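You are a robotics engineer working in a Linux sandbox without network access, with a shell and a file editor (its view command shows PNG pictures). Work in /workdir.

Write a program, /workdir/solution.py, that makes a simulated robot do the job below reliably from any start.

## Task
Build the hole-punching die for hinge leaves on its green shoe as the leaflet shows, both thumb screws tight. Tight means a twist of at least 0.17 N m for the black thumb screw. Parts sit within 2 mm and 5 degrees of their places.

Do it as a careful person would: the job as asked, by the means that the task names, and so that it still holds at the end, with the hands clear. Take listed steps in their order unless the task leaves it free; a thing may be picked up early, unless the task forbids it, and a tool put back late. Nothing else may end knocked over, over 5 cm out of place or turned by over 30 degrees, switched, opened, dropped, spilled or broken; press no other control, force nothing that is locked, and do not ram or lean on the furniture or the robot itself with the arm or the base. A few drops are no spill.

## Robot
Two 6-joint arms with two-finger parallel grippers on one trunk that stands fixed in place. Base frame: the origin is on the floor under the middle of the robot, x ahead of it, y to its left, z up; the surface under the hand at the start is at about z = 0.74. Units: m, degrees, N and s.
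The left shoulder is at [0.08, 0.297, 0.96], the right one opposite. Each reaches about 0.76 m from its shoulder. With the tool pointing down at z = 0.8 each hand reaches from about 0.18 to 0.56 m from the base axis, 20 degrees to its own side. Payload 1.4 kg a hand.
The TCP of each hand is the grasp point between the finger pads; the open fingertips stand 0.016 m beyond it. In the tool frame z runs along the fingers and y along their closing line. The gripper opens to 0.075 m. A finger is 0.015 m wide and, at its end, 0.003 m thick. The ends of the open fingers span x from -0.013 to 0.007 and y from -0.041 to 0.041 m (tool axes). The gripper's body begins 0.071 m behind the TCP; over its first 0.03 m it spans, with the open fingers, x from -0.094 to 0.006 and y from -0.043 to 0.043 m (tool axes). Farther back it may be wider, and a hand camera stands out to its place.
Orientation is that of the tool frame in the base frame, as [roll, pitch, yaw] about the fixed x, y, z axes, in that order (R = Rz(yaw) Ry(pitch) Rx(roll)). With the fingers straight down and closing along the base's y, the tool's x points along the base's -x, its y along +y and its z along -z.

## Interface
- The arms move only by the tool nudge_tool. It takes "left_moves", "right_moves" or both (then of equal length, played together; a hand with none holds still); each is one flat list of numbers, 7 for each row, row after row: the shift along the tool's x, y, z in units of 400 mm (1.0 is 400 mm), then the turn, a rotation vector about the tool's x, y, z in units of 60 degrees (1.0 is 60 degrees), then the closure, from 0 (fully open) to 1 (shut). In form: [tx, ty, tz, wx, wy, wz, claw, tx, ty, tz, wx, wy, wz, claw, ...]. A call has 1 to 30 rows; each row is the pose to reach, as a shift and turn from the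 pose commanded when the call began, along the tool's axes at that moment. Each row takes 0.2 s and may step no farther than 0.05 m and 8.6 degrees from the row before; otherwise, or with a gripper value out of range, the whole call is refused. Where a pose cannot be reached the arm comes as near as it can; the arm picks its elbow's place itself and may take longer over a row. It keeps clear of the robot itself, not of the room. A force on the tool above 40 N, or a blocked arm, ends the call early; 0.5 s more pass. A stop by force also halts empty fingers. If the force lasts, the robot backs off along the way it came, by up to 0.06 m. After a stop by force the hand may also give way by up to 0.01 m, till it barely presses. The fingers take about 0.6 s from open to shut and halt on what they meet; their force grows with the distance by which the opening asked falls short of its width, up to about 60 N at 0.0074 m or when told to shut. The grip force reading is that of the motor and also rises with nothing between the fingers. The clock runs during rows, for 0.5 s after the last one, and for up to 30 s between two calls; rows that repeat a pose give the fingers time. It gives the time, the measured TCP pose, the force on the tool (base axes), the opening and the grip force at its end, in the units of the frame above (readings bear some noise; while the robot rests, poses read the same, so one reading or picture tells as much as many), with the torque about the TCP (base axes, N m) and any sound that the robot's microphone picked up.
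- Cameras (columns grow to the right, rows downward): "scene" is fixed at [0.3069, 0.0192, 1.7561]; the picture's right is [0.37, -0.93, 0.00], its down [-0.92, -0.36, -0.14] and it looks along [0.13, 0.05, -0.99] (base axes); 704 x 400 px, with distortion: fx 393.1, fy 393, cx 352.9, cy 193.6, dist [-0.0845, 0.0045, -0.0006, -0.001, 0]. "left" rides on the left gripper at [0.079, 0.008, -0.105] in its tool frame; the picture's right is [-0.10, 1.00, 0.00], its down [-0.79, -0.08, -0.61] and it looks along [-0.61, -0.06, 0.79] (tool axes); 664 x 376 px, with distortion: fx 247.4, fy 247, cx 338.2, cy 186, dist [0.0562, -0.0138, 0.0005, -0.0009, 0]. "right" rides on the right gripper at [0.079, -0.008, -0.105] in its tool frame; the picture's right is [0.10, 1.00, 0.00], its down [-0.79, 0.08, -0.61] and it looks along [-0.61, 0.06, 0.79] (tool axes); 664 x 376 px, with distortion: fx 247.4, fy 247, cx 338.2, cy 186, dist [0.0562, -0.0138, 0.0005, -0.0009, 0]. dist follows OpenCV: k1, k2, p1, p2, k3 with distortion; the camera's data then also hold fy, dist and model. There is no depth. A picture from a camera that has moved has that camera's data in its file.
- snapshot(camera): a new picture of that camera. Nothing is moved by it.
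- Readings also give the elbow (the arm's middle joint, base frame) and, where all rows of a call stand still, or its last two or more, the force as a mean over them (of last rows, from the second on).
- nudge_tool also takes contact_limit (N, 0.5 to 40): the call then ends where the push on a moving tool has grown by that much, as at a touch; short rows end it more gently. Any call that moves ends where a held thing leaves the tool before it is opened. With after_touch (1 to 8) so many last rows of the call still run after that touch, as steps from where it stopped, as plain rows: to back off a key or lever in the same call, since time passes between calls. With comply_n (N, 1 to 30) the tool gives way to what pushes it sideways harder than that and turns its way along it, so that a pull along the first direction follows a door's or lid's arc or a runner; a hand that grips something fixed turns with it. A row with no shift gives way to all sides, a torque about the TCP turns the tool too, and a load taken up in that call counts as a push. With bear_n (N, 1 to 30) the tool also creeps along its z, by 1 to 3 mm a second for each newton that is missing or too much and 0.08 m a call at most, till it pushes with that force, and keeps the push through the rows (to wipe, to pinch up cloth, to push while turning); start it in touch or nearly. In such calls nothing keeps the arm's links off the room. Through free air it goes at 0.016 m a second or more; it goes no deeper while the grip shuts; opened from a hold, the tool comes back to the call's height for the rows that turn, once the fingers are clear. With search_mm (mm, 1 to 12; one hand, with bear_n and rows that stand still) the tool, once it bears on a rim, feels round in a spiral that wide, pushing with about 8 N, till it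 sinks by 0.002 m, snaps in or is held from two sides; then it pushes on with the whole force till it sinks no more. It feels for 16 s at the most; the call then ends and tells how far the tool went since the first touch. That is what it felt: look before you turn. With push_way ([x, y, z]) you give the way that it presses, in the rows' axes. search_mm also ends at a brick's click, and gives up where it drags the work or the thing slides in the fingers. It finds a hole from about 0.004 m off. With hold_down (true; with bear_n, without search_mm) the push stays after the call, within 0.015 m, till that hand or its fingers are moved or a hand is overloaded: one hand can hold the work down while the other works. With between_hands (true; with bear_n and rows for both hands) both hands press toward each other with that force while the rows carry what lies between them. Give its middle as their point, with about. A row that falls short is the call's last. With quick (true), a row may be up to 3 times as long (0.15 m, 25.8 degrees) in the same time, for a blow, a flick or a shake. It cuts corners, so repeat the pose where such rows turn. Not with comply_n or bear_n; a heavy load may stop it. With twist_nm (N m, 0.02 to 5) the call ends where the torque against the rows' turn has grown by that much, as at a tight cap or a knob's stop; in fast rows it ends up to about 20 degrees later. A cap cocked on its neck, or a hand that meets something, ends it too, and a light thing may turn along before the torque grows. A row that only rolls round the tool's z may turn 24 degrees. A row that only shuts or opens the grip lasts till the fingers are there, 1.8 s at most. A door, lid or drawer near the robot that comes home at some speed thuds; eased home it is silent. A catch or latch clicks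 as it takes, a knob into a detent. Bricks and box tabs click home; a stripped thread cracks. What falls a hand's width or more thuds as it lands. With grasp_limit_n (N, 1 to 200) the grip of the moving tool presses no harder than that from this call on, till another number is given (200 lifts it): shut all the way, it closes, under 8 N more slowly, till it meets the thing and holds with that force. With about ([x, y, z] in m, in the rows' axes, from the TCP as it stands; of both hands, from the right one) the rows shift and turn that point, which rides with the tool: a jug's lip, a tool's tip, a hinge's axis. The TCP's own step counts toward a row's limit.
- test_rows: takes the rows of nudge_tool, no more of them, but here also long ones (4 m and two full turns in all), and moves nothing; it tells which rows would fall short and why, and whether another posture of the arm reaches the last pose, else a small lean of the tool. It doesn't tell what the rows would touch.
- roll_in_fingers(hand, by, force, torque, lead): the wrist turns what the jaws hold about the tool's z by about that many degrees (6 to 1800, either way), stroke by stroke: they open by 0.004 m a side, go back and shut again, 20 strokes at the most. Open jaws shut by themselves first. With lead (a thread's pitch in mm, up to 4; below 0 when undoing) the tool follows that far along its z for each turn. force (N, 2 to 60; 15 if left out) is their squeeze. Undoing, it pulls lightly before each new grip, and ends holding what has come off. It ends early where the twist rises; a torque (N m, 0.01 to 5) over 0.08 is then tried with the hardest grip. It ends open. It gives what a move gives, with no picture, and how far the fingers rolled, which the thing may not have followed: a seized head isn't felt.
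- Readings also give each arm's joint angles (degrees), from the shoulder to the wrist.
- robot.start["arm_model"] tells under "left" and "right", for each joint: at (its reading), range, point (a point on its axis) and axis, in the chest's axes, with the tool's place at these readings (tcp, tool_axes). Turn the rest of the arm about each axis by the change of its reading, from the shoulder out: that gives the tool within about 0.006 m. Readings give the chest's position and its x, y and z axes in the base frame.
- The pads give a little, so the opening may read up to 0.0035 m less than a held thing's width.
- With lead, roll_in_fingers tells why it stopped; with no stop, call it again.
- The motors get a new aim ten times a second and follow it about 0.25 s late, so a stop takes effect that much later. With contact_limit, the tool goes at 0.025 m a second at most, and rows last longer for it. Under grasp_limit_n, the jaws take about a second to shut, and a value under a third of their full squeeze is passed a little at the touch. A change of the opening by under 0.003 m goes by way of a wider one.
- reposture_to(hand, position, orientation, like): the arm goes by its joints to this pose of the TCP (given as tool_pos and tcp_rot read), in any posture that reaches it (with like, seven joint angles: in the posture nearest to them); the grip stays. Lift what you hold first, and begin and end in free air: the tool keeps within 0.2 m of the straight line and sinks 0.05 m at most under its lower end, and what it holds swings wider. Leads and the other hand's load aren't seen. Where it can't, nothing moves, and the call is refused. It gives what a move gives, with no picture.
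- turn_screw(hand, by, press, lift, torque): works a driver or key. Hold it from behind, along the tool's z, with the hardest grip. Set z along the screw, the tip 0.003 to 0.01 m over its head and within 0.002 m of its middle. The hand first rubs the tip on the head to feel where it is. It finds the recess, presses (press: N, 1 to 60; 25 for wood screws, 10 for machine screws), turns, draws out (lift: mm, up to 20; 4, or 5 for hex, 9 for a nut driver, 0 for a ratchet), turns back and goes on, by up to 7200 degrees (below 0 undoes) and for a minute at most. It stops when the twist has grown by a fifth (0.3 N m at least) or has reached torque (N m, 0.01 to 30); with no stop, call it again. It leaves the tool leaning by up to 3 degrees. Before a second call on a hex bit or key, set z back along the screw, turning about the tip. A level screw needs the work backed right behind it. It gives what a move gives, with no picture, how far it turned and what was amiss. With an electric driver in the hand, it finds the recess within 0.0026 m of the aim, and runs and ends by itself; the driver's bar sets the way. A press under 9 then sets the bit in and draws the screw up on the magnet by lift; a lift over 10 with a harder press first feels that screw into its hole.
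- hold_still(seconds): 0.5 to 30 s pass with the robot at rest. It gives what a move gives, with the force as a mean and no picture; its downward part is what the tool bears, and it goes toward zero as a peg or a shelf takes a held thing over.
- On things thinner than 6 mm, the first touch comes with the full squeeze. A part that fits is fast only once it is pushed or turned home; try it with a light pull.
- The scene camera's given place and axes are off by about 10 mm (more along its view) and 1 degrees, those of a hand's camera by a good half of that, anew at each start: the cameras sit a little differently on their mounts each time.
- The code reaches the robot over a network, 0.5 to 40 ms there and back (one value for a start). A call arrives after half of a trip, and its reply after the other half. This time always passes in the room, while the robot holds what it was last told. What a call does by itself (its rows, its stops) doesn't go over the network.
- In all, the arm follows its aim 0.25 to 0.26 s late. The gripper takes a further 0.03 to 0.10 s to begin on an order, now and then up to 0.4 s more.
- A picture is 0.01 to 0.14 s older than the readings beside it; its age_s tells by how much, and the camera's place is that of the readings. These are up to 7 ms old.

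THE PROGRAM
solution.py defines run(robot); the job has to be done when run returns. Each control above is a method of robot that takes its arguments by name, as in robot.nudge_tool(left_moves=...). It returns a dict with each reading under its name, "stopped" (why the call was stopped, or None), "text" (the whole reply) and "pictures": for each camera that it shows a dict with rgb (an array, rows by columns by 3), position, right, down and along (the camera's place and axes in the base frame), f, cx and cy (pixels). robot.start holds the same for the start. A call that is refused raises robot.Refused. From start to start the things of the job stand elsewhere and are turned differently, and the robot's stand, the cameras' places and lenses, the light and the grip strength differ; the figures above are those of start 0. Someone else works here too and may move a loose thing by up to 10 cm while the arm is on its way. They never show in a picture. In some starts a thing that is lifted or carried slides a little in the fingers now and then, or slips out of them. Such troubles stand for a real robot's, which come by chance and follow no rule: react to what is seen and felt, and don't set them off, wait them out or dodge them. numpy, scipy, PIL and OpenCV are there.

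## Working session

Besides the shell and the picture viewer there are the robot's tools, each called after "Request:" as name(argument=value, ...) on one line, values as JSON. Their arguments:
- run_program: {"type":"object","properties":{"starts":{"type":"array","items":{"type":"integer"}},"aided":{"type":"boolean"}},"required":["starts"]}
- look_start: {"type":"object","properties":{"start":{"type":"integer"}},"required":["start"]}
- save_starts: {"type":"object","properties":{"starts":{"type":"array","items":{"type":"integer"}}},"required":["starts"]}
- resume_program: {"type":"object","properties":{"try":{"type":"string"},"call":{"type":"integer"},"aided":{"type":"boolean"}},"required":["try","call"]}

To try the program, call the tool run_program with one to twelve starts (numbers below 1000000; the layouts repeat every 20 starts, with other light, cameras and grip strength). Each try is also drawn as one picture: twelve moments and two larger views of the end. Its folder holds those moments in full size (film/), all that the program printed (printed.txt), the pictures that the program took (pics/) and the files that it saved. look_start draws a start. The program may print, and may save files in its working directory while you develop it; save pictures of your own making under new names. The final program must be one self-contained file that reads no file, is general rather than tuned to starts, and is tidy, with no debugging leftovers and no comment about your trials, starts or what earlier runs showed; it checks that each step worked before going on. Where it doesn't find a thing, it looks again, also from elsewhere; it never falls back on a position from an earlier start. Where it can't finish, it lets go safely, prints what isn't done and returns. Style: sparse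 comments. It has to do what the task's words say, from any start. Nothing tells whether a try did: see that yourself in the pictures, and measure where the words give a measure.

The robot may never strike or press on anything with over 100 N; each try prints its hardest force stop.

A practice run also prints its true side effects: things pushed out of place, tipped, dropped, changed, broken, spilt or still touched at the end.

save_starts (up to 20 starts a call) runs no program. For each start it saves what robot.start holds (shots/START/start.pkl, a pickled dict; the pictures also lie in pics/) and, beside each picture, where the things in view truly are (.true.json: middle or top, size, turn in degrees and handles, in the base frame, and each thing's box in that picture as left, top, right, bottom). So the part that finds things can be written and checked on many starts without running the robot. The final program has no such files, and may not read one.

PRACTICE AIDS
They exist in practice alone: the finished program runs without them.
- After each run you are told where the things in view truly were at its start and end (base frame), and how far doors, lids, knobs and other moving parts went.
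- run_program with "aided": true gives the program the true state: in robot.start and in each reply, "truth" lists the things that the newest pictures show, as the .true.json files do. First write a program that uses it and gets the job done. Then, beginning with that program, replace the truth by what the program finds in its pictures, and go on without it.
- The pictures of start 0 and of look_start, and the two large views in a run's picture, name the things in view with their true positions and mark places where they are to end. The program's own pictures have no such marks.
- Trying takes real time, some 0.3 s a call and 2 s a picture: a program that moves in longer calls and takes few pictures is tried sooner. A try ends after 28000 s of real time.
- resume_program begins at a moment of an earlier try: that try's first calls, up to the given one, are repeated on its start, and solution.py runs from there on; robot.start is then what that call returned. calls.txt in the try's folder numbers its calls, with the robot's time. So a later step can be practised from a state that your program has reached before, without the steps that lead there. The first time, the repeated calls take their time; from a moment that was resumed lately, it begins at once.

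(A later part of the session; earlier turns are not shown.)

View /workdir/w/scenes0.png

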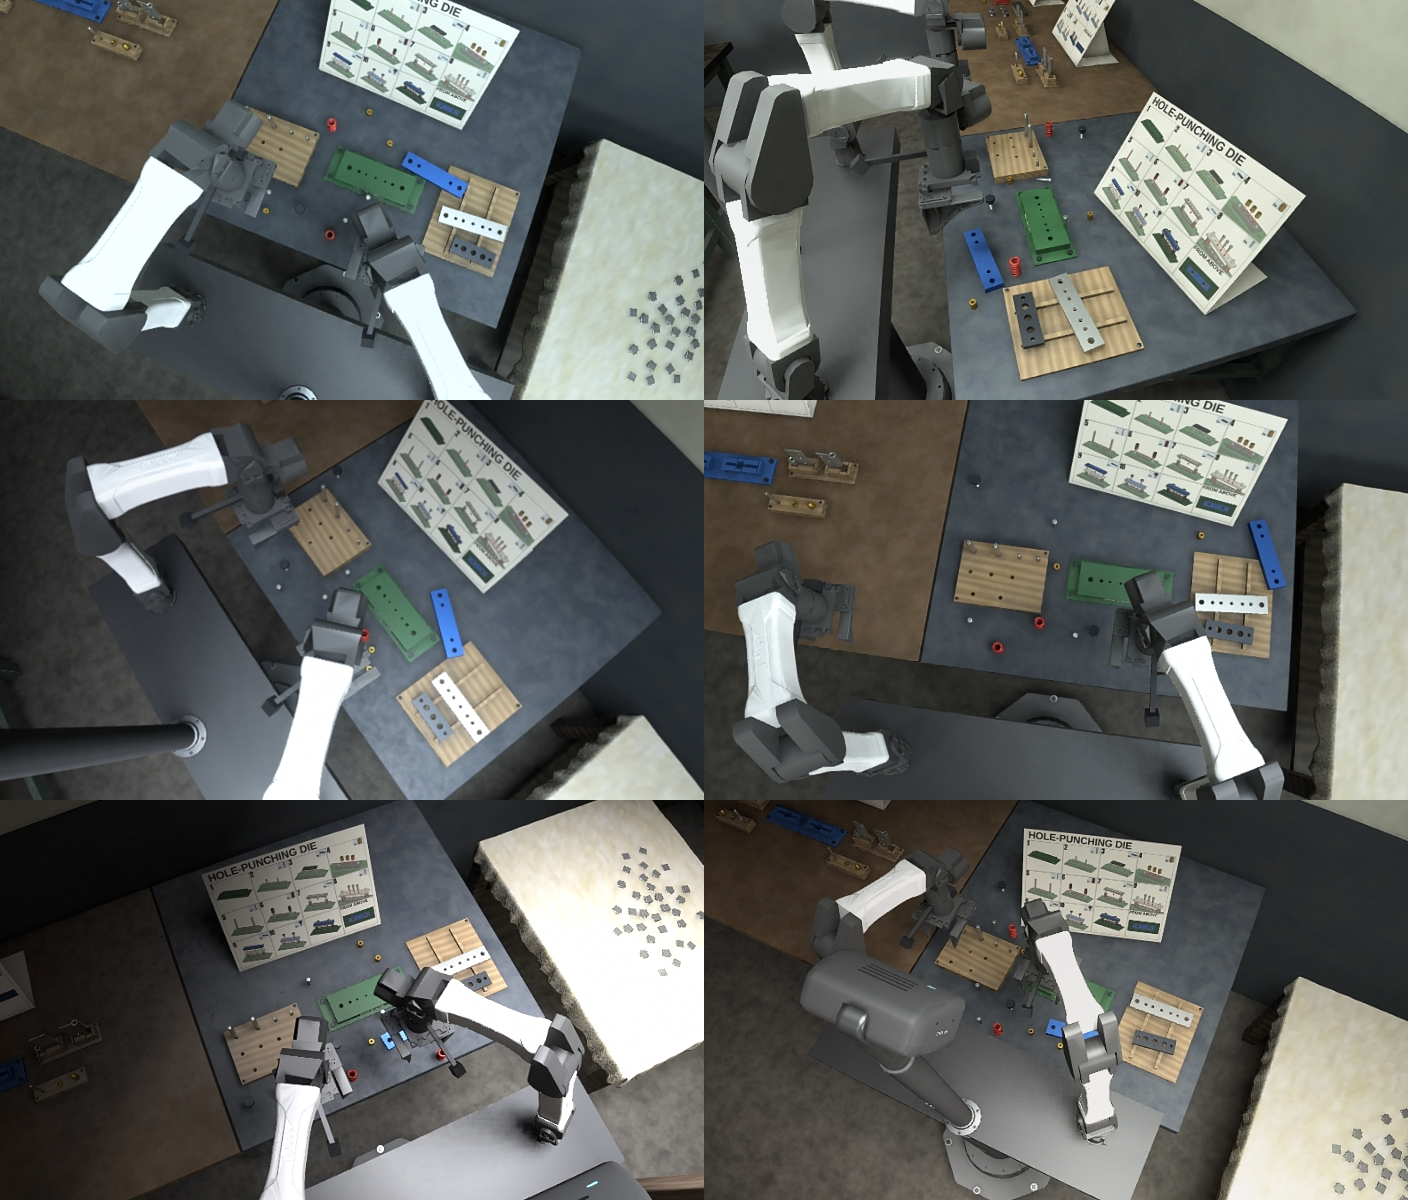

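View /workdir/w/leaf.png

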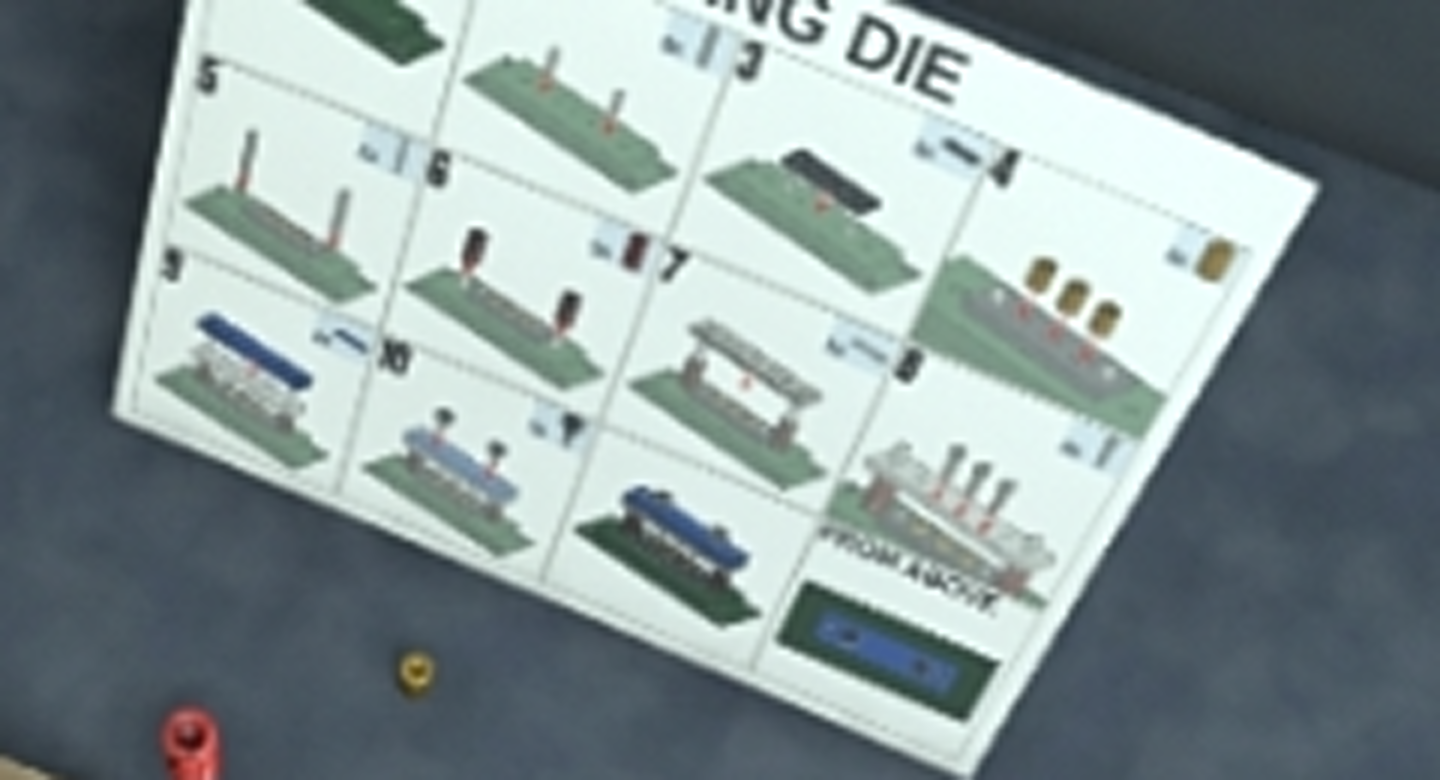

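View /workdir/w/scenes1.png

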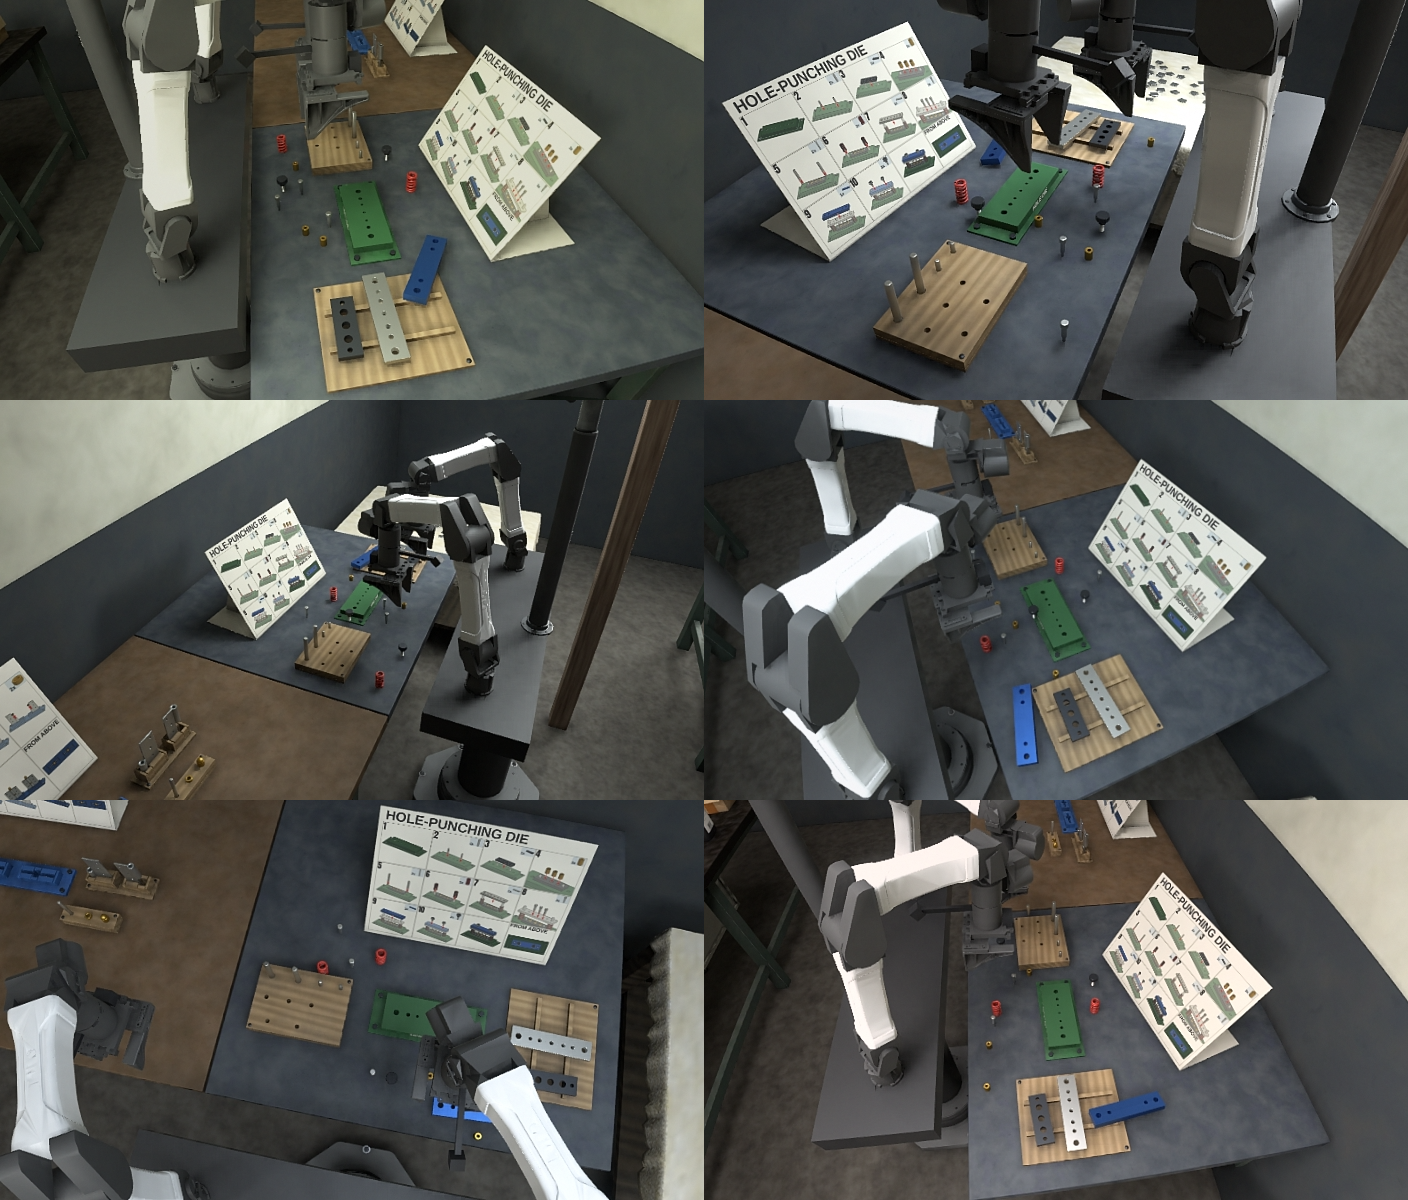

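View /workdir/w/scenes2.png

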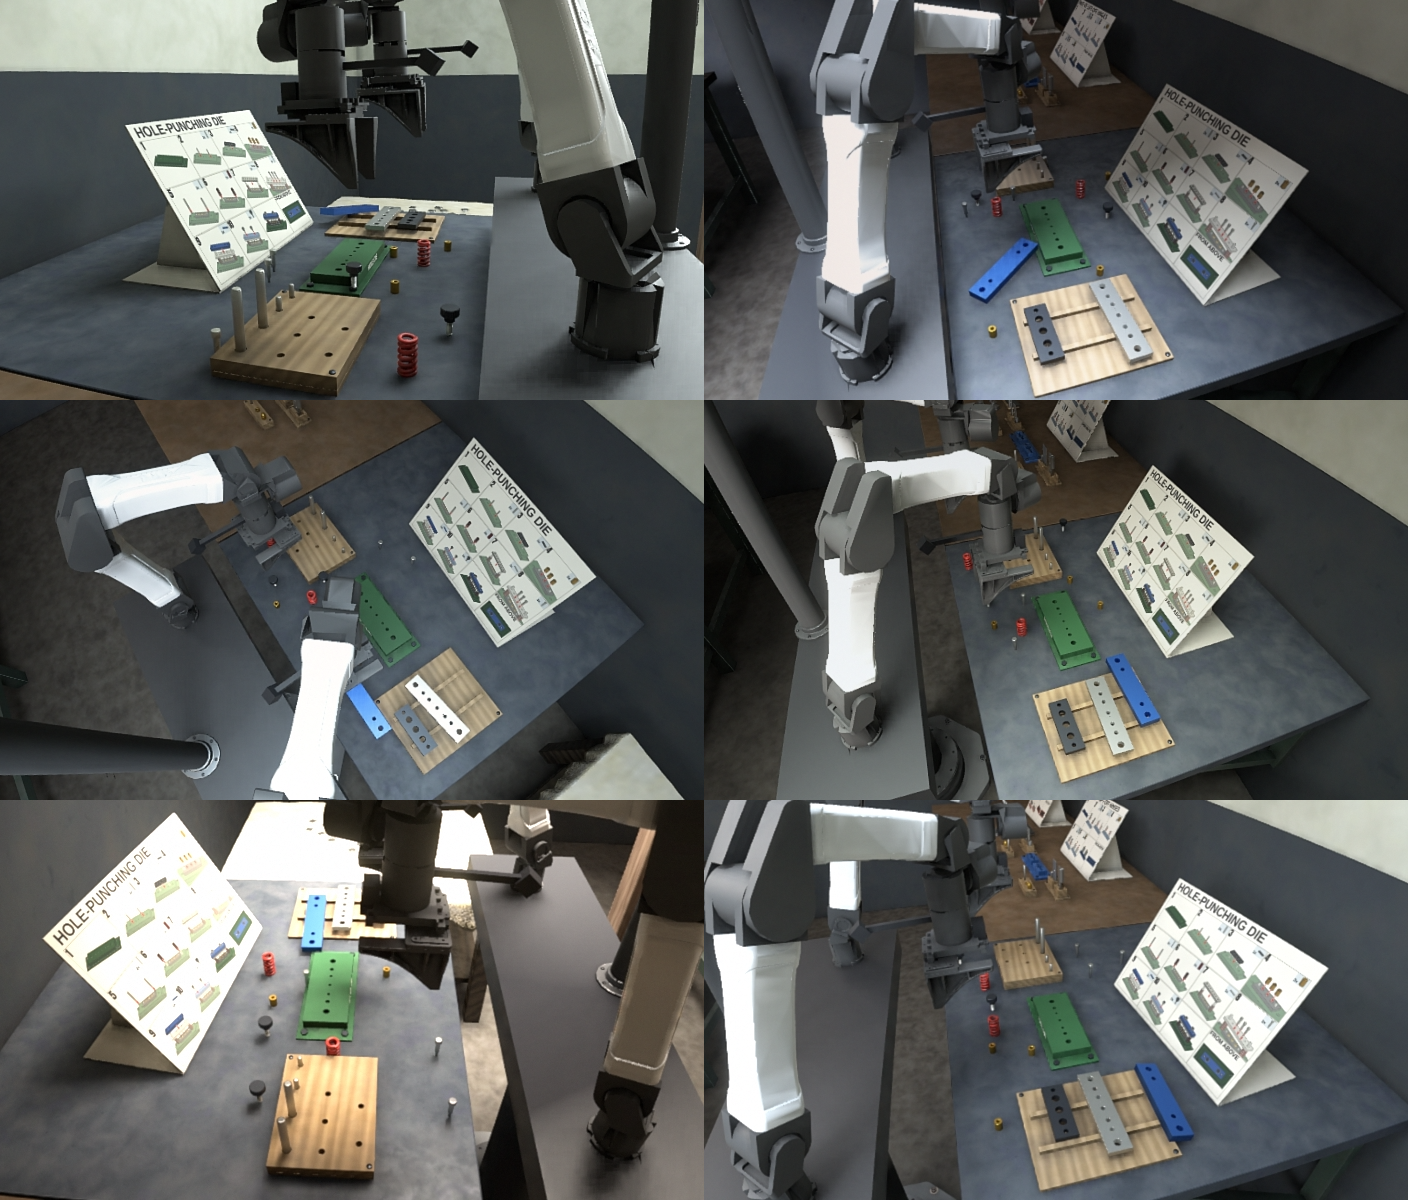

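Request:
look_start(start=1)

```text
t: 0.0
left_tool_pos: [0.2919, 0.2676, 0.9821]
left_tcp_rot: [179.8, 0.2, 179.8]
left_wrist_force: [-0.3, -0.2, 0.0]
left_torque: [0.0, -0.03, 0.02]
left_grip_width: 0.075
left_grasp_force: 0.0
left_joint angles: [6.8, 1.0, 0.0, 103.1, 75.7, 90.2, 6.6]
left_elbow: [0.0834, 0.2969, 1.2249]
right_tool_pos: [0.2687, -0.0444, 0.9602]
right_tcp_rot: [179.8, 0.3, -179.4]
right_wrist_force: [0.7, 0.5, -0.1]
right_torque: [0.01, 0.02, -0.01]
right_grip_width: 0.075
right_grasp_force: 0.1
right_joint angles: [45.4, 19.1, 0.0, 86.6, 74.0, 90.1, 44.7]
right_elbow: [0.1329, -0.2246, 1.2091]
chest position: [0.0001, -0.0001, 0.96]
chest axes: [[1.0, -0.0002, 0.0], [0.0002, 1.0, 0.0], [0.0, 0.0, 1.0]]
pictures: runs/002_start1/pics/000_scene.png, runs/002_start1/pics/000_right.png, runs/002_start1/pics/000_left.png
```

```bash
cd /workdir; ls -R runs | head -20; python3 -c "
import cv2, numpy as np
a=cv2.imread('shots/12/pics/000_scene.png')[0:400,150:520]
b=cv2.imread('shots/7/pics/000_scene.png')[80:400,150:520]
cv2.imwrite('w/a.png',cv2.resize(a,None,fx=3,fy=3,interpolation=cv2.INTER_CUBIC))
"; python3 - <<'E'
import pickle
for i in range(20):
    s=pickle.load(open(f'/workdir/shots/{i}/start.pkl','rb'))
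    p=s['pictures']
    print(i,s['left_tool_pos'],s['right_tool_pos'],s['left_tcp_rot'],s['right_tcp_rot'],p['scene']['position'],p['scene']['f'],p['left']['f'],p['right']['f'],p['left']['cx'],p['left']['dist'][:2],s['chest position'])
E
```

```text
runs:
002_start1

runs/002_start1:
pics

runs/002_start1/pics:
000_left.json
000_left.png
000_right.json
000_right.png
000_scene.json
000_scene.png
0 [0.3048, 0.2528, 1.0191] [0.2694, -0.0481, 0.9601] [-179.9, 0.4, 179.9] [-179.9, 0.7, -179.3] [0.3069 0.0192 1.7561] 393.1 247.4 247.4 338.2 [ 0.0562 -0.0138] [0.0001, 0.0, 0.96]
1 [0.2919, 0.2676, 0.9821] [0.2687, -0.0444, 0.9602] [179.8, 0.2, 179.8] [179.8, 0.3, -179.4] [ 0.3711 -0.5752  1.4466] 395.6 247.4 247.4 338.2 [ 0.0562 -0.0138] [0.0001, -0.0001, 0.96]
2 [0.3096, 0.2491, 0.9975] [0.2602, -0.0755, 0.9831] [179.4, 0.5, 179.6] [179.3, -0.1, -179.3] [ 0.2808 -0.1706  1.7816] 423.9 247.4 247.4 338.2 [ 0.0562 -0.0138] [-0.0002, 0.0, 0.9598]
3 [0.2732, 0.445, 0.9584] [0.2974, -0.1518, 0.9858] [179.9, -1.3, -179.6] [179.3, 0.0, -179.8] [ 0.2307 -0.0127  1.9198] 516.1 247.4 247.4 338.2 [ 0.0562 -0.0138] [0.0001, -0.0001, 0.9599]
4 [0.2961, 0.155, 1.0161] [0.3192, -0.0965, 0.9608] [-179.4, -0.1, 179.8] [179.9, 0.5, -179.2] [0.1133 0.1693 2.0385] 516.1 247.4 247.4 338.2 [ 0.0562 -0.0138] [-0.0002, -0.0, 0.9599]
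5 [0.3145, 0.2411, 0.9593] [0.2667, -0.0645, 1.0052] [179.6, 0.2, 179.9] [-179.7, 0.7, -179.6] [-0.1261 -0.2885  2.0868] 516.1 247.4 247.4 338.2 [ 0.0562 -0.0138] [0.0, -0.0002, 0.9601]
6 [0.3093, 0.129, 0.9602] [0.2986, -0.1458, 1.0158] [180.0, 0.3, 179.7] [179.4, 0.0, -179.5] [ 0.2623 -0.8109  1.3869] 434.7 247.4 247.4 338.2 [ 0.0562 -0.0138] [0.0, 0.0, 0.9601]
7 [0.314, 0.2429, 1.0181] [0.2677, -0.051, 0.9604] [179.5, 0.3, 179.9] [-179.9, 0.4, -179.4] [0.0963 0.7372 1.3555] 516.1 247.4 247.4 338.2 [ 0.0562 -0.0138] [0.0, 0.0001, 0.96]
8 [0.3042, 0.1334, 0.9604] [0.3135, -0.113, 0.9604] [-179.4, 0.0, 179.4] [179.8, 0.4, -179.4] [0.0075 1.2587 1.7367] 516.1 247.4 247.4 338.2 [ 0.0562 -0.0138] [-0.0, -0.0001, 0.96]
9 [0.3408, 0.1996, 0.9601] [0.2597, -0.0747, 0.9971] [-179.4, 0.3, 179.7] [179.4, -0.3, -179.2] [ 0.2936 -0.4954  1.5642] 377.5 247.4 247.4 338.2 [ 0.0562 -0.0138] [-0.0001, -0.0001, 0.9601]
10 [0.2662, 0.4549, 0.9909] [0.3137, -0.1087, 0.9607] [179.9, -0.3, -179.5] [179.2, -0.2, -179.4] [0.2115 0.0354 1.8278] 516.1 247.4 247.4 338.2 [ 0.0562 -0.0138] [0.0001, -0.0, 0.96]
11 [0.3063, 0.1264, 0.9607] [0.2535, -0.0943, 1.0035] [-179.2, -0.1, 179.4] [179.3, -0.2, -179.4] [ 0.3566 -0.6815  1.6193] 388.1 247.4 247.4 338.2 [ 0.0562 -0.0138] [0.0003, 0.0, 0.9601]
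12 [0.3141, 0.1171, 0.9603] [0.289, -0.1657, 0.9907] [-180.0, 0.4, 179.8] [179.3, -0.2, -179.9] [0.1441 0.7343 1.0566] 516.1 247.4 247.4 338.2 [ 0.0562 -0.0138] [0.0, 0.0, 0.9599]
13 [0.3149, 0.2404, 1.0207] [0.2705, -0.0303, 0.96] [-180.0, 0.3, 179.8] [180.0, 0.4, -179.2] [ 0.2168 -0.6887  1.3623] 421.9 247.4 247.4 338.2 [ 0.0562 -0.0138] [0.0002, 0.0, 0.9602]
14 [0.2739, 0.2824, 0.9587] [0.2692, -0.0296, 0.9601] [-179.3, 0.1, 179.7] [-179.4, -0.2, -179.4] [ 0.2338 -0.1831  1.7113] 395.1 247.4 247.4 338.2 [ 0.0562 -0.0138] [0.0001, 0.0001, 0.96]
15 [0.2944, 0.1569, 1.0149] [0.318, -0.0984, 0.9611] [-179.4, -0.2, 179.7] [-180.0, 0.3, -179.2] [ 0.2844 -0.7274  1.5005] 413.6 247.4 247.4 338.2 [ 0.0562 -0.0138] [0.0, 0.0001, 0.96]
16 [0.2968, 0.1554, 1.015] [0.3034, -0.1372, 0.9604] [179.7, 0.6, 179.4] [179.3, 0.1, -179.5] [0.3578 0.6528 1.4039] 516.1 247.4 247.4 338.2 [ 0.0562 -0.0138] [0.0001, -0.0, 0.96]
17 [0.3507, 0.2964, 0.96] [0.2708, -0.0303, 0.9606] [-179.3, 0.3, 179.8] [179.9, 0.4, -179.2] [ 0.3102 -0.6487  1.3676] 430.1 247.4 247.4 338.2 [ 0.0562 -0.0138] [0.0002, 0.0, 0.9599]
18 [0.3341, 0.2093, 0.9599] [0.2645, -0.0583, 0.9601] [-179.8, 0.1, 179.6] [179.4, -0.2, -179.5] [ 0.2205 -0.6873  1.5768] 474.1 247.4 247.4 338.2 [ 0.0562 -0.0138] [0.0, -0.0001, 0.9601]
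19 [0.3108, 0.2425, 1.0072] [0.2692, -0.0085, 0.9612] [-179.3, 0.3, 179.9] [179.4, -0.3, -179.1] [ 0.2072 -0.7657  1.1142] 516.1 247.4 247.4 338.2 [ 0.0562 -0.0138] [-0.0001, 0.0001, 0.96]
```

View /workdir/w/a.png

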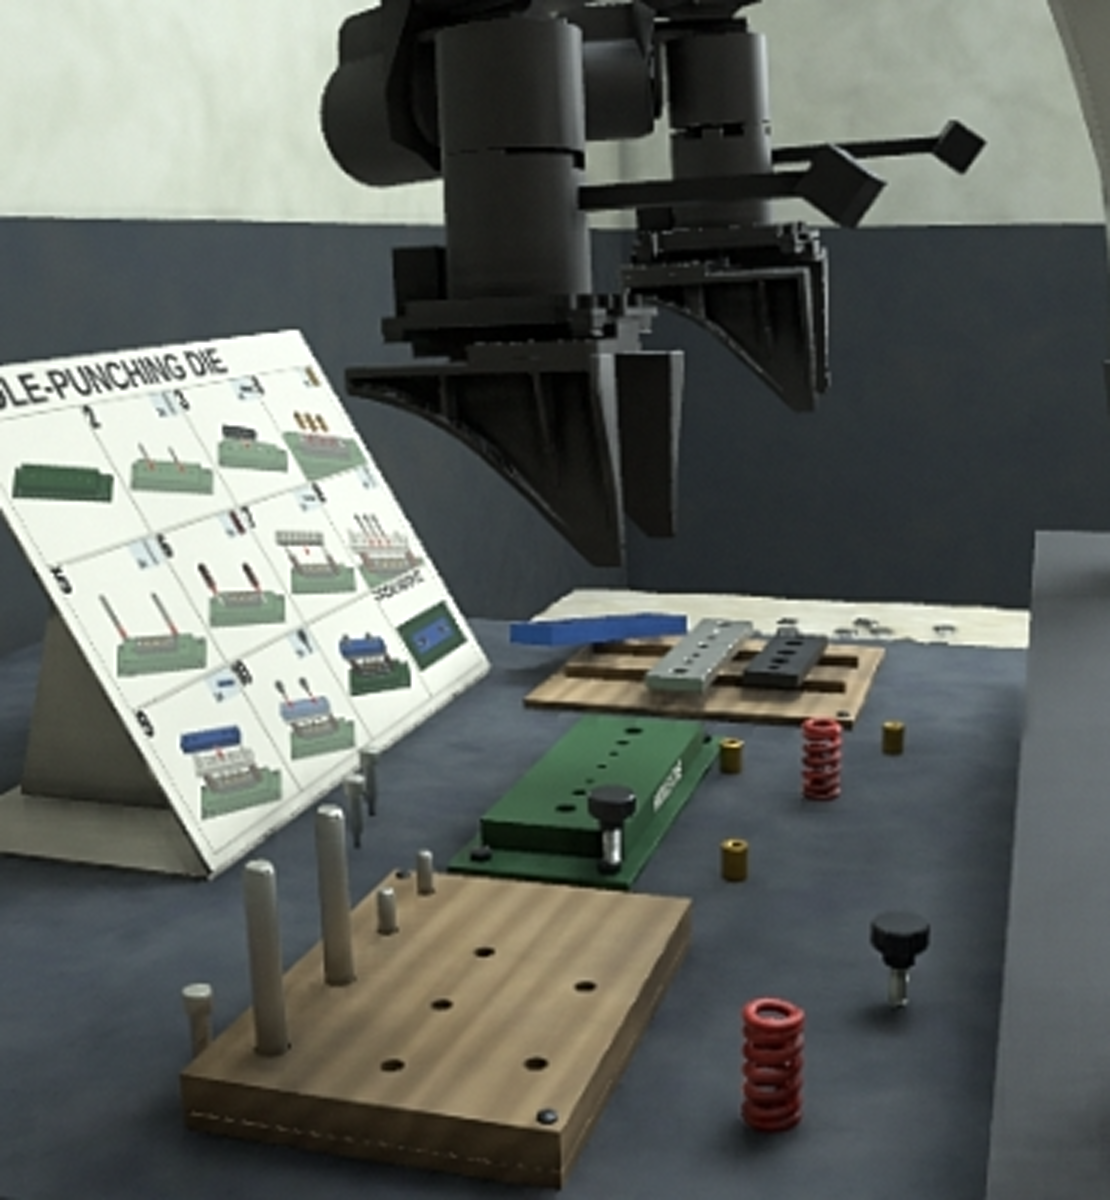

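View /workdir/runs/002_start1/pics/000_scene.png

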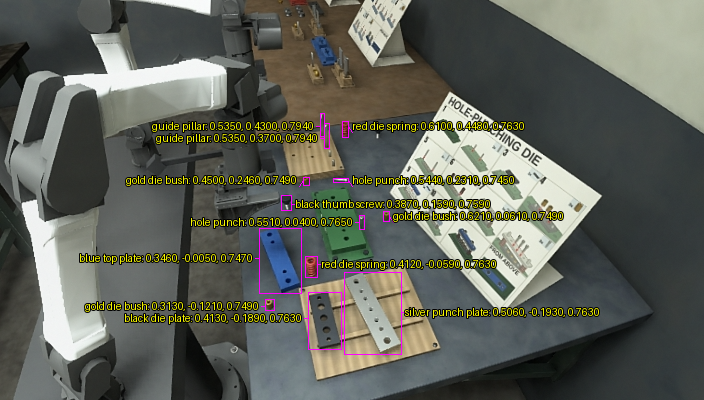

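View /workdir/shots/1/pics/000_left.png

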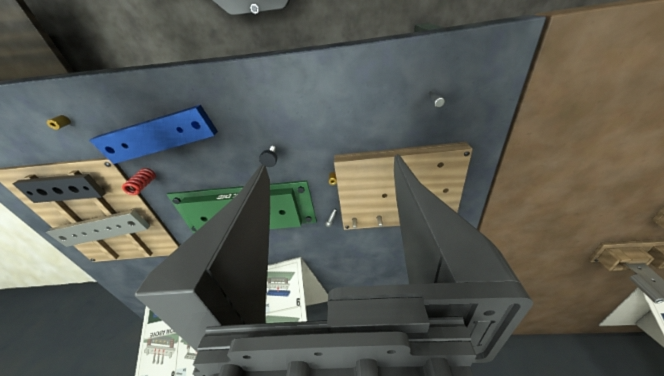

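```bash
cd /workdir; cat > w/kin0.py <<'E'
import pickle, numpy as np
from scipy.spatial.transform import Rotation as Rot
np.set_printoptions(precision=4,suppress=True,linewidth=160)
def zero(m):
    q=np.radians(m['at']); P=np.array(m['point']); A=np.array(m['axis']); t=np.array(m['tcp']); R=np.array(m['tool_axes']).T
    for i in range(7):
        if i==2: continue
        r=Rot.from_rotvec(-q[i]*A[i]/np.linalg.norm(A[i])).as_matrix()
        p=P[i].copy()
        P[i+1:]=(P[i+1:]-p)@r.T+p; A[i+1:]=A[i+1:]@r.T; t=r@(t-p)+p; R=r@R
    return P,A,t,R
for side in ['left','right']:
    Z=[zero(pickle.load(open(f'shots/{i}/start.pkl','rb'))['arm_model'][side]) for i in range(20)]
    for k,n in enumerate('PAtR'):
        a=np.array([z[k] for z in Z]); print(side,n); print(np.round(a.mean(0),5), 'sd',a.std(0).max())
for i in range(4):
    s=pickle.load(open(f'shots/{i}/start.pkl','rb'))
    for side in ['left','right']:
        R=Rot.from_euler('xyz',s[side+'_tcp_rot'],degrees=True).as_matrix(); p=s['pictures'][side]
        print(i,side,R.T@(p['position']-np.array(s[side+'_tool_pos'])),R.T@p['right'],R.T@p['along'], np.array(s['arm_model'][side]['tcp'])+[0,0,.96]-s[side+'_tool_pos'])
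E
python3 w/kin0.py
```

```text
left P
[[ 0.06    0.3    -0.0409]
 [ 0.08    0.3    -0.    ]
 [ 0.08    0.3    -0.    ]
 [ 0.08    0.3     0.264 ]
 [ 0.02    0.3     0.509 ]
 [-0.0195  0.3     0.583 ]
 [ 0.02    0.2647  0.583 ]] sd 7.748454008530911e-05
left A
[[ 0.  0. -1.]
 [ 0.  1.  0.]
 [ 0.  0.  0.]
 [ 0.  1.  0.]
 [ 0.  1.  0.]
 [-1.  0.  0.]
 [ 0.  1. -0.]] sd 9.874662535174697e-05
left t
[0.064  0.1337 0.583 ] sd 7.869241537469665e-05
left R
[[ 1.  0. -0.]
 [-0.  0. -1.]
 [-0.  1.  0.]] sd 0.00013542807339626112
right P
[[ 0.06   -0.3    -0.0409]
 [ 0.08   -0.3    -0.    ]
 [ 0.08   -0.3    -0.    ]
 [ 0.08   -0.3     0.264 ]
 [ 0.02   -0.3     0.509 ]
 [-0.0195 -0.3     0.583 ]
 [ 0.02   -0.2647  0.583 ]] sd 8.225751358733005e-05
right A
[[ 0.  0.  1.]
 [-0.  1.  0.]
 [ 0.  0.  0.]
 [-0.  1. -0.]
 [-0.  1. -0.]
 [ 1. -0.  0.]
 [ 0.  1.  0.]] sd 0.00012806558614851911
right t
[ 0.064  -0.1337  0.583 ] sd 9.08602337333617e-05
right R
[[ 1. -0.  0.]
 [-0.  0.  1.]
 [-0. -1.  0.]] sd 0.00014201131739474286
0 left [ 0.0798  0.0075 -0.1045] [-0.0977  0.9952 -0.0009] [-0.6097 -0.0591  0.7904] [0.0001 0.     0.    ]
0 right [ 0.0781 -0.0081 -0.1047] [ 0.0969  0.9953 -0.0011] [-0.6089  0.0601  0.791 ] [-0.0001  0.     -0.0001]
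1 left [ 0.0796  0.0081 -0.1043] [-0.0983  0.9952  0.0013] [-0.6094 -0.0612  0.7904] [ 0.      0.0001 -0.0002]
1 right [ 0.0787 -0.0086 -0.1048] [0.0984 0.9952 0.0021] [-0.609   0.0586  0.791 ] [ 0.0002 -0.0001 -0.    ]
2 left [ 0.0783  0.0069 -0.1037] [-0.0939  0.9956  0.0002] [-0.6103 -0.0578  0.79  ] [-0.0002  0.     -0.    ]
2 right [ 0.0792 -0.0069 -0.1049] [0.0999 0.995  0.0014] [-0.6102  0.0601  0.7899] [ 0.0001  0.0002 -0.0001]
3 left [ 0.0788  0.007  -0.1043] [-0.0945  0.9956 -0.0015] [-0.6092 -0.0566  0.7909] [-0.0002 -0.0002 -0.0001]
3 right [ 0.0794 -0.0066 -0.1049] [ 0.0996  0.995  -0.0003] [-0.6086  0.0612  0.7911] [0.     0.0001 0.0001]
```

```bash
cd /workdir; mkdir -p lib; cat > lib/kin.py <<'E'
import numpy as np
from scipy.spatial.transform import Rotation as Rot
SIDE={'left':1,'right':-1}
LO=np.array([-148,-88,2,-88,2,-118.]); HI=np.array([173,118,175,88,178,118.])
def rv(v): return Rot.from_rotvec(v).as_matrix()
def chain(side):
    s=SIDE[side]
    P=np.array([[.06,.3*s,.96],[.08,.3*s,.96],[.08,.3*s,1.224],[.02,.3*s,1.469],[.02,.3*s,1.543],[.02,.3*s,1.543]])
    A=np.array([[0,0,-s],[0,1,0],[0,1,0],[0,1,0],[-s,0,0],[0,1,0.]])
    R=np.array([[1,0,0],[0,0,-s],[0,s,0.]])
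    return P,A,np.array([.064,.1337*s,1.543]),R
def fk(side,q,full=False):
    P,A,t,R0=chain(side); R=np.eye(3); p=np.zeros(3); Ps=[];As=[]
    for i in range(6):
        Ps.append(R@P[i]+p); As.append(R@A[i])
        r=rv(A[i]*np.radians(q[i])); p=p+R@(P[i]-r@P[i]); R=R@r
    if full: return R@t+p,R@R0,np.array(Ps),np.array(As)
    return R@t+p,R@R0
def ik(side,p,R):
    s=SIDE[side]
    W=p-.044*R[:,0]-.1663*R[:,2]-[.06,.3*s,.96]
    a=np.arctan2(W[1],W[0]); e=np.array([np.cos(a),np.sin(a),0]); n=np.array([-e[1],e[0],0]); z=R[:,2]
    q5=np.arccos(np.clip(-s*z@n,-1,1)); phi=np.arctan2(z@e,z[2])%(2*np.pi)
    r=W@e-.02-.074*np.sin(phi); h=W[2]-.074*np.cos(phi)
    l1,l2=.264,np.hypot(.06,.245); d=np.hypot(r,h); c=(d*d-l1*l1-l2*l2)/(2*l1*l2)
    if abs(c)>1: return None
    b=np.arccos(c); q2=np.arctan2(r,h)-np.arctan2(l2*np.sin(b),l1+l2*np.cos(b)); q3=b+np.arctan2(.06,.245)
    x0=np.cos(phi)*e-np.sin(phi)*np.array([0,0,1.])
    q6=np.arctan2(np.cross(x0,R[:,0])@z,x0@R[:,0])*-s
    return np.degrees([-s*a,q2,q3,phi-q2-q3,q5,q6])
def pose(head,tilt):
    return rv([0,0,np.radians(head)])@rv([0,-np.radians(tilt),0])@np.diag([-1.,1,-1])
def ok(q,m=2,elbow=25):
    return q is not None and np.all(q>LO+m) and np.all(q<HI-m) and q[2]>elbow
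E
cat > w/t.py <<'E'
import sys; sys.path.insert(0,'/workdir/lib')
from kin import *
import pickle
np.set_printoptions(precision=4,suppress=True,linewidth=160)
s=pickle.load(open('shots/0/start.pkl','rb'))
for side in SIDE:
    q=np.delete(s['arm_model'][side]['at'],2); p,R=fk(side,q); print(p,s[side+'_tool_pos'],Rot.from_matrix(R).as_euler('xyz',degrees=True),ik(side,p,R),q)
# min tilt by radius, for radial heading and for head -/+ 90
for z in (.76,.80,.85,.9,.95):
  print('z',z)
  for dh in (0,30,60,90,110):
    out=[]
    for r in np.arange(.45,.74,.03):
        best=None
        for t in sorted(range(-60,80),key=abs):
            if ok(ik('left',np.array([.06+r,.3,z]),pose(dh,t))): best=t;break
        out.append(best)
    print('  ',dh,out)
print(np.arange(.45,.74,.03))
E
python3 w/t.py
```

```text
[0.3049 0.2528 1.0191] [0.3048, 0.2528, 1.0191] [-179.9003    0.4296  179.9003] [ 9.27  4.64 90.79 84.13 89.97  9.17] [ 9.27  4.64 90.79 84.13 89.97  9.17]
[ 0.2694 -0.0482  0.96  ] [0.2694, -0.0481, 0.9601] [-179.9159    0.6568 -179.3214] [45.13 18.51 87.43 73.65 90.52 44.45] [45.13 18.51 87.43 73.65 90.52 44.45]
z 0.76
   0 [0, 0, 6, 13, 20, 27, 34, 42, 51, 61]
   30 [0, 0, 5, 13, 21, 29, 38, 47, 58, 75]
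   60 [0, 0, 1, 15, 30, 47, 66, None, None, None]
   90 [0, 0, 0, None, None, None, None, None, None, None]
   110 [0, 0, 0, 0, -34, None, None, None, None, None]
z 0.8
   0 [0, 0, 7, 14, 21, 28, 35, 43, 51, 61]
   30 [0, 0, 6, 14, 22, 31, 39, 48, 58, 71]
   60 [0, 0, 3, 17, 32, 48, 66, None, None, None]
   90 [0, 0, 0, None, None, None, None, None, None, None]
   110 [0, 0, 0, 0, -36, None, None, None, None, None]
z 0.85
   0 [0, 2, 9, 16, 23, 30, 37, 44, 52, 61]
   30 [0, 1, 9, 17, 25, 33, 41, 50, 59, 71]
   60 [0, 0, 8, 22, 37, 52, 67, None, None, None]
   90 [0, 0, 0, None, None, None, None, None, None, None]
   110 [0, 0, 0, -8, -45, None, None, None, None, None]
z 0.9
   0 [1, 6, 13, 20, 27, 33, 40, 47, 55, 63]
   30 [0, 6, 14, 22, 29, 37, 45, 53, 62, 73]
   60 [0, 4, 16, 30, 44, 58, 71, None, None, None]
   90 [0, 0, None, None, None, None, None, None, None, None]
   110 [0, 0, -2, -21, -59, None, None, None, None, None]
z 0.95
   0 [6, 12, 18, 25, 31, 38, 44, 51, 58, 67]
   30 [6, 12, 20, 27, 34, 42, 49, 57, 66, 76]
   60 [6, 15, 26, 40, 53, 65, 75, None, None, None]
   90 [0, None, None, None, None, None, None, None, None, None]
   110 [0, -5, -19, -37, None, None, None, None, None, None]
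[0.45 0.48 0.51 0.54 0.57 0.6  0.63 0.66 0.69 0.72]
```

```bash
cd /workdir; cat > solution.py <<'E'
import sys, os, time, pickle
import numpy as np
def run(robot):
    print(os.getcwd(), os.path.exists('/workdir/lib/kin.py'), sys.version, os.cpu_count())
    print([a for a in dir(robot) if not a.startswith('_')])
    t=time.time()
    r=robot.nudge_tool(left_moves=[0,0,0.05,0,0,0,0])
    print(time.time()-t, r['text']); print(r.keys(), r['pictures'].keys())
    t=time.time()
    r=robot.snapshot(camera='left')
    print(time.time()-t, r['text']); print(r.keys(), r['pictures'].keys())
    t=time.time()
    r=robot.hold_still(seconds=1)
    print(time.time()-t, r['text'])
    t=time.time()
    r=robot.test_rows(left_moves=[-0.1,0,0.05,0,0,0,0, -1.5,0,0,0,0,0,0])
    print(time.time()-t, r['text'], r.keys())
    t=time.time()
    r=robot.nudge_tool(left_moves=[0,0,0,0,0,0,1]*20)
    print(time.time()-t, r['text'])
    t=time.time()
    r=robot.snapshot(camera='left')
    print(time.time()-t, r.get('truth'))
E
```

```text
(no output)
```

Request:
run_program(starts=[0], aided=true)

```text
start 0: the program ran to its end; ended at 7 s after 6 calls; force stops 0; side effects: none; picture: runs/003_start0/film.png
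truly, at the start (base frame, m): guide pillar middle [0.535, 0.38, 0.794], turned -90.0 degrees; dowel middle [0.535, 0.27, 0.766], turned -90.0 degrees; red die spring middle [0.327, 0.079, 0.763], turned 47.0 degrees; guide pillar middle [0.535, 0.32, 0.794], turned -90.0 degrees; dowel middle [0.535, 0.225, 0.766], turned -90.0 degrees; red die spring middle [0.594, 0.181, 0.763], turned 21.0 degrees; black die plate middle [0.416, -0.271, 0.763], turned -92.0 degrees; gold die bush middle [0.325, 0.253, 0.749], turned 68.0 degrees; hole punch middle [0.37, 0.261, 0.76], turned 102.0 degrees; gold die bush middle [0.606, 0.023, 0.749], turned 16.0 degrees; hole punch middle [0.449, 0.025, 0.76], turned -137.0 degrees; gold die bush middle [0.666, 0.104, 0.749], turned -34.0 degrees; hole punch middle [0.375, 0.056, 0.76], turned 165.0 degrees; silver punch plate middle [0.485, -0.247, 0.763], turned -86.0 degrees; blue top plate middle [0.57, -0.114, 0.754], turned -99.0 degrees; black thumb screw middle [0.338, 0.311, 0.759], turned 18.0 degrees
truly, at the end (base frame, m): guide pillar middle [0.535, 0.38, 0.794], turned -90.0 degrees; red die spring middle [0.327, 0.079, 0.763], turned 47.0 degrees; guide pillar middle [0.535, 0.32, 0.794], turned -90.0 degrees; red die spring middle [0.594, 0.181, 0.763], turned 21.0 degrees; black die plate middle [0.416, -0.271, 0.763], turned -92.0 degrees; gold die bush middle [0.325, 0.253, 0.749], turned 68.0 degrees; hole punch middle [0.37, 0.261, 0.76], turned 102.0 degrees; gold die bush middle [0.606, 0.023, 0.749], turned 16.0 degrees; hole punch middle [0.449, 0.025, 0.76], turned -137.0 degrees; gold die bush middle [0.666, 0.104, 0.749], turned -34.0 degrees; hole punch middle [0.375, 0.056, 0.76], turned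 165.0 degrees; silver punch plate middle [0.485, -0.247, 0.763], turned -86.0 degrees; blue top plate middle [0.57, -0.114, 0.754], turned -99.0 degrees; black thumb screw middle [0.338, 0.311, 0.759], turned 18.0 degrees; black thumb screw middle [0.36, 0.173, 0.759], turned 74.0 degrees
ht_grip_width: 0.075
right_grasp_force: 0.0
right_joint angles: [45.2, 18.5, 0.0, 87.4, 73.6, 90.5, 44.4]
right_elbow: [0.1331, -0.2252, 1.212]
left joints allow a turn about the tool's z of: [130.0, -110.0]
chest position: [0.0001, 0.0, 0.96]
chest axes: [[1.0, 0.0, 0.0], [0.0, 1.0, 0.0], [0.0, 0.0, 1.0]]
1.5896189212799072 [{'name': 'guide pillar', 'centre': [0.535, 0.38, 0.794], 'size': [0.012, 0.012, 0.092], 'yaw': -90.0, 'tilt': 0, 'foot_top_z': [0.748, 0.84]}, {'name': 'red die spring', 'centre': [0.327, 0.079, 0.763], 'size': [0.023, 0.023, 0.046], 'yaw': 47.0, 'tilt': 0, 'foot_top_z': [0.74, 0.786]}, {'name': 'guide pillar', 'centre': [0.535, 0.32, 0.794], 'size': [0.012, 0.012, 0.092], 'yaw': -90.0, 'tilt': 0, 'foot_top_z': [0.748, 0.84]}, {'name': 'red die spring', 'centre': [0.594, 0.181, 0.763], 'size': [0.023, 0.023, 0.046], 'yaw': 21.0, 'tilt': 0, 'foot_top_z': [0.74, 0.786]}, {'name': 'black die plate', 'centre': [0.416, -0.271, 0.763], 'size': [0.114, 0.04, 0.01], 'yaw': -92.0, 'tilt': 0, 'foot_top_z': [0.758, 0.768]}, {'name': 'gold die bush', 'centre': [0.325, 0.253, 0.749], 'size': [0.014, 0.014, 0.019], 'yaw': 68.0, 'tilt': 0, 'foot_top_z': [0.74, 0.759]}, {'name': 'hole punch', 'centre': [0.37, 0.261, 0.76], 'size': [0.012, 0.012, 0.041], 'yaw': 102.0, 'tilt': 0, 'foot_top_z': [0.74, 0.781]}, {'name': 'gold die bush', 'centre': [0.606, 0.023, 0.749], 'size': [0.014, 0.014, 0.019], 'yaw': 16.0, 'tilt': 0, 'foot_top_z': [0.74, 0.759]}, {'name': 'hole punch', 'centre':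 [0.449, 0.025, 0.76], 'size': [0.012, 0.012, 0.041], 'yaw': -137.0, 'tilt': 0, 'foot_top_z': [0.74, 0.781]}, {'name': 'gold die bush', 'centre': [0.666, 0.104, 0.749], 'size': [0.014, 0.014, 0.019], 'yaw': -34.0, 'tilt': 0, 'foot_top_z': [0.74, 0.759]}, {'name': 'hole punch', 'centre': [0.375, 0.056, 0.76], 'size': [0.012, 0.012, 0.041], 'yaw': 165.0, 'tilt': 0, 'foot_top_z': [0.74, 0.781]}, {'name': 'silver punch plate', 'centre': [0.485, -0.247, 0.763], 'size': [0.174, 0.042, 0.01], 'yaw': -86.0, 'tilt': 0, 'foot_top_z': [0.758, 0.768]}, {'name': 'blue top plate', 'centre': [0.57, -0.114, 0.754], 'size': [0.174, 0.042, 0.015], 'yaw': -99.0, 'tilt': 2, 'foot_top_z': [0.743, 0.765]}, {'name': 'black thumb screw', 'centre': [0.338, 0.311, 0.759], 'size': [0.025, 0.025, 0.039], 'yaw': 18.0, 'tilt': 0, 'foot_top_z': [0.74, 0.779]}, {'name': 'black thumb screw', 'centre': [0.36, 0.173, 0.759], 'size': [0.025, 0.025, 0.039], 'yaw': 74.0, 'tilt': 0, 'foot_top_z': [0.74, 0.779]}]
```

```bash
cd /workdir; ls -R runs/003_start0 | head -40; cat runs/003_start0/calls.txt; cut -c1-400 runs/003_start0/printed.txt | grep -v '^right_\|^chest' | head -90
```

```text
runs/003_start0:
calls.txt
film
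film.png
pics
printed.txt
solution.py

runs/003_start0/film:
00_0s.png
01_0s.png
02_0s.png
03_7s.png
04_7s.png
05_7s.png
06_7s.png
07_7s.png
08_7s.png
09_7s.png
10_7s.png
11_7s.png

runs/003_start0/pics:
000_left.json
000_left.png
000_right.json
000_right.png
000_scene.json
000_scene.png
002_left.json
002_left.png
007_left.json
007_left.png
1 0.8 s nudge_tool
2 0.8 s snapshot
3 2.3 s hold_still
4 2.3 s test_rows
5 7.3 s nudge_tool
6 7.3 s snapshot
/workdir/runs/003_start0 True 3.13.15 (main, Aug  5 2026, 12:25:43) [GCC 15.3.0] 2
['Refused', 'start']
0.49884629249572754 t: 0.8
left_tool_pos: [0.3029, 0.2534, 1.0038]
left_tcp_rot: [-180.0, -0.4, 179.9]
left_wrist_force: [1.1, 0.4, 0.7]
left_torque: [0.01, 0.05, -0.02]
left_grip_width: 0.0749
left_grasp_force: 0.0
left_joint angles: [9.3, 4.6, 0.0, 94.5, 81.3, 90.0, 9.2]
left_elbow: [0.0989, 0.2934, 1.2237]
left joints allow a turn about the tool's z of: [130.0, -110.0]
dict_keys(['stopped', 'text', 't', 'left_tool_pos', 'left_tcp_rot', 'left_wrist_force', 'left_torque', 'left_grip_width', 'left_grasp_force', 'left_joint angles', 'left_elbow', 'right_tool_pos', 'right_tcp_rot', 'right_wrist_force', 'right_torque', 'right_grip_width', 'right_grasp_force', 'right_joint angles', 'right_elbow', "left joints allow a turn about the tool's z of", 'chest position', 'ches
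1.271697759628296 taken
dict_keys(['stopped', 'text', 'taken', 'truth', 'pictures']) dict_keys(['left'])
0.68998122215271 t: 2.3
left_tool_pos: [0.3068, 0.2524, 1.0021]
left_tcp_rot: [-179.9, 0.5, 179.9]
left_wrist_force: [1.6, -1.2, 1.5]
left_mean force: [1.41, 0.11, 1.65]
left_torque: [0.01, 0.05, -0.01]
left_grip_width: 0.0749
left_grasp_force: 0.0
left_joint angles: [9.3, 4.6, 0.0, 94.7, 80.2, 90.0, 9.2]
left_elbow: [0.0989, 0.2934, 1.2237]
0.2544867992401123 left hand would fall short: row 2 (row 2: joint 4 at its end (1 is at the shoulder); short by 0.463 m and 0.0 degrees; no clear posture reaches the last pose from here) dict_keys(['stopped', 'text', 'left hand would fall short', 'truth', 'pictures'])
1.9170727729797363 t: 7.3
left_tool_pos: [0.3061, 0.2526, 1.0013]
left_tcp_rot: [-179.9, 0.3, 179.9]
left_wrist_force: [0.7, 0.4, 0.3]
left_mean force: [0.85, -0.05, 0.93]
left_torque: [-0.01, 0.03, -0.01]
left_grip_width: 0.0
left_grasp_force: 46.1
left_joint angles: [9.3, 4.6, 0.0, 94.9, 80.2, 90.0, 9.2]
left_elbow: [0.0989, 0.2934, 1.2237]
left joints allow a turn about the tool's z of: [130.0, -110.0]
1.5896189212799072 [{'name': 'guide pillar', 'centre': [0.535, 0.38, 0.794], 'size': [0.012, 0.012, 0.092], 'yaw': -90.0, 'tilt': 0, 'foot_top_z': [0.748, 0.84]}, {'name': 'red die spring', 'centre': [0.327, 0.079, 0.763], 'size': [0.023, 0.023, 0.046], 'yaw': 47.0, 'tilt': 0, 'foot_top_z': [0.74, 0.786]}, {'name': 'guide pillar', 'centre': [0.535, 0.32, 0.794], 'size': [0.012, 0.012, 0.092], 'yaw
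```

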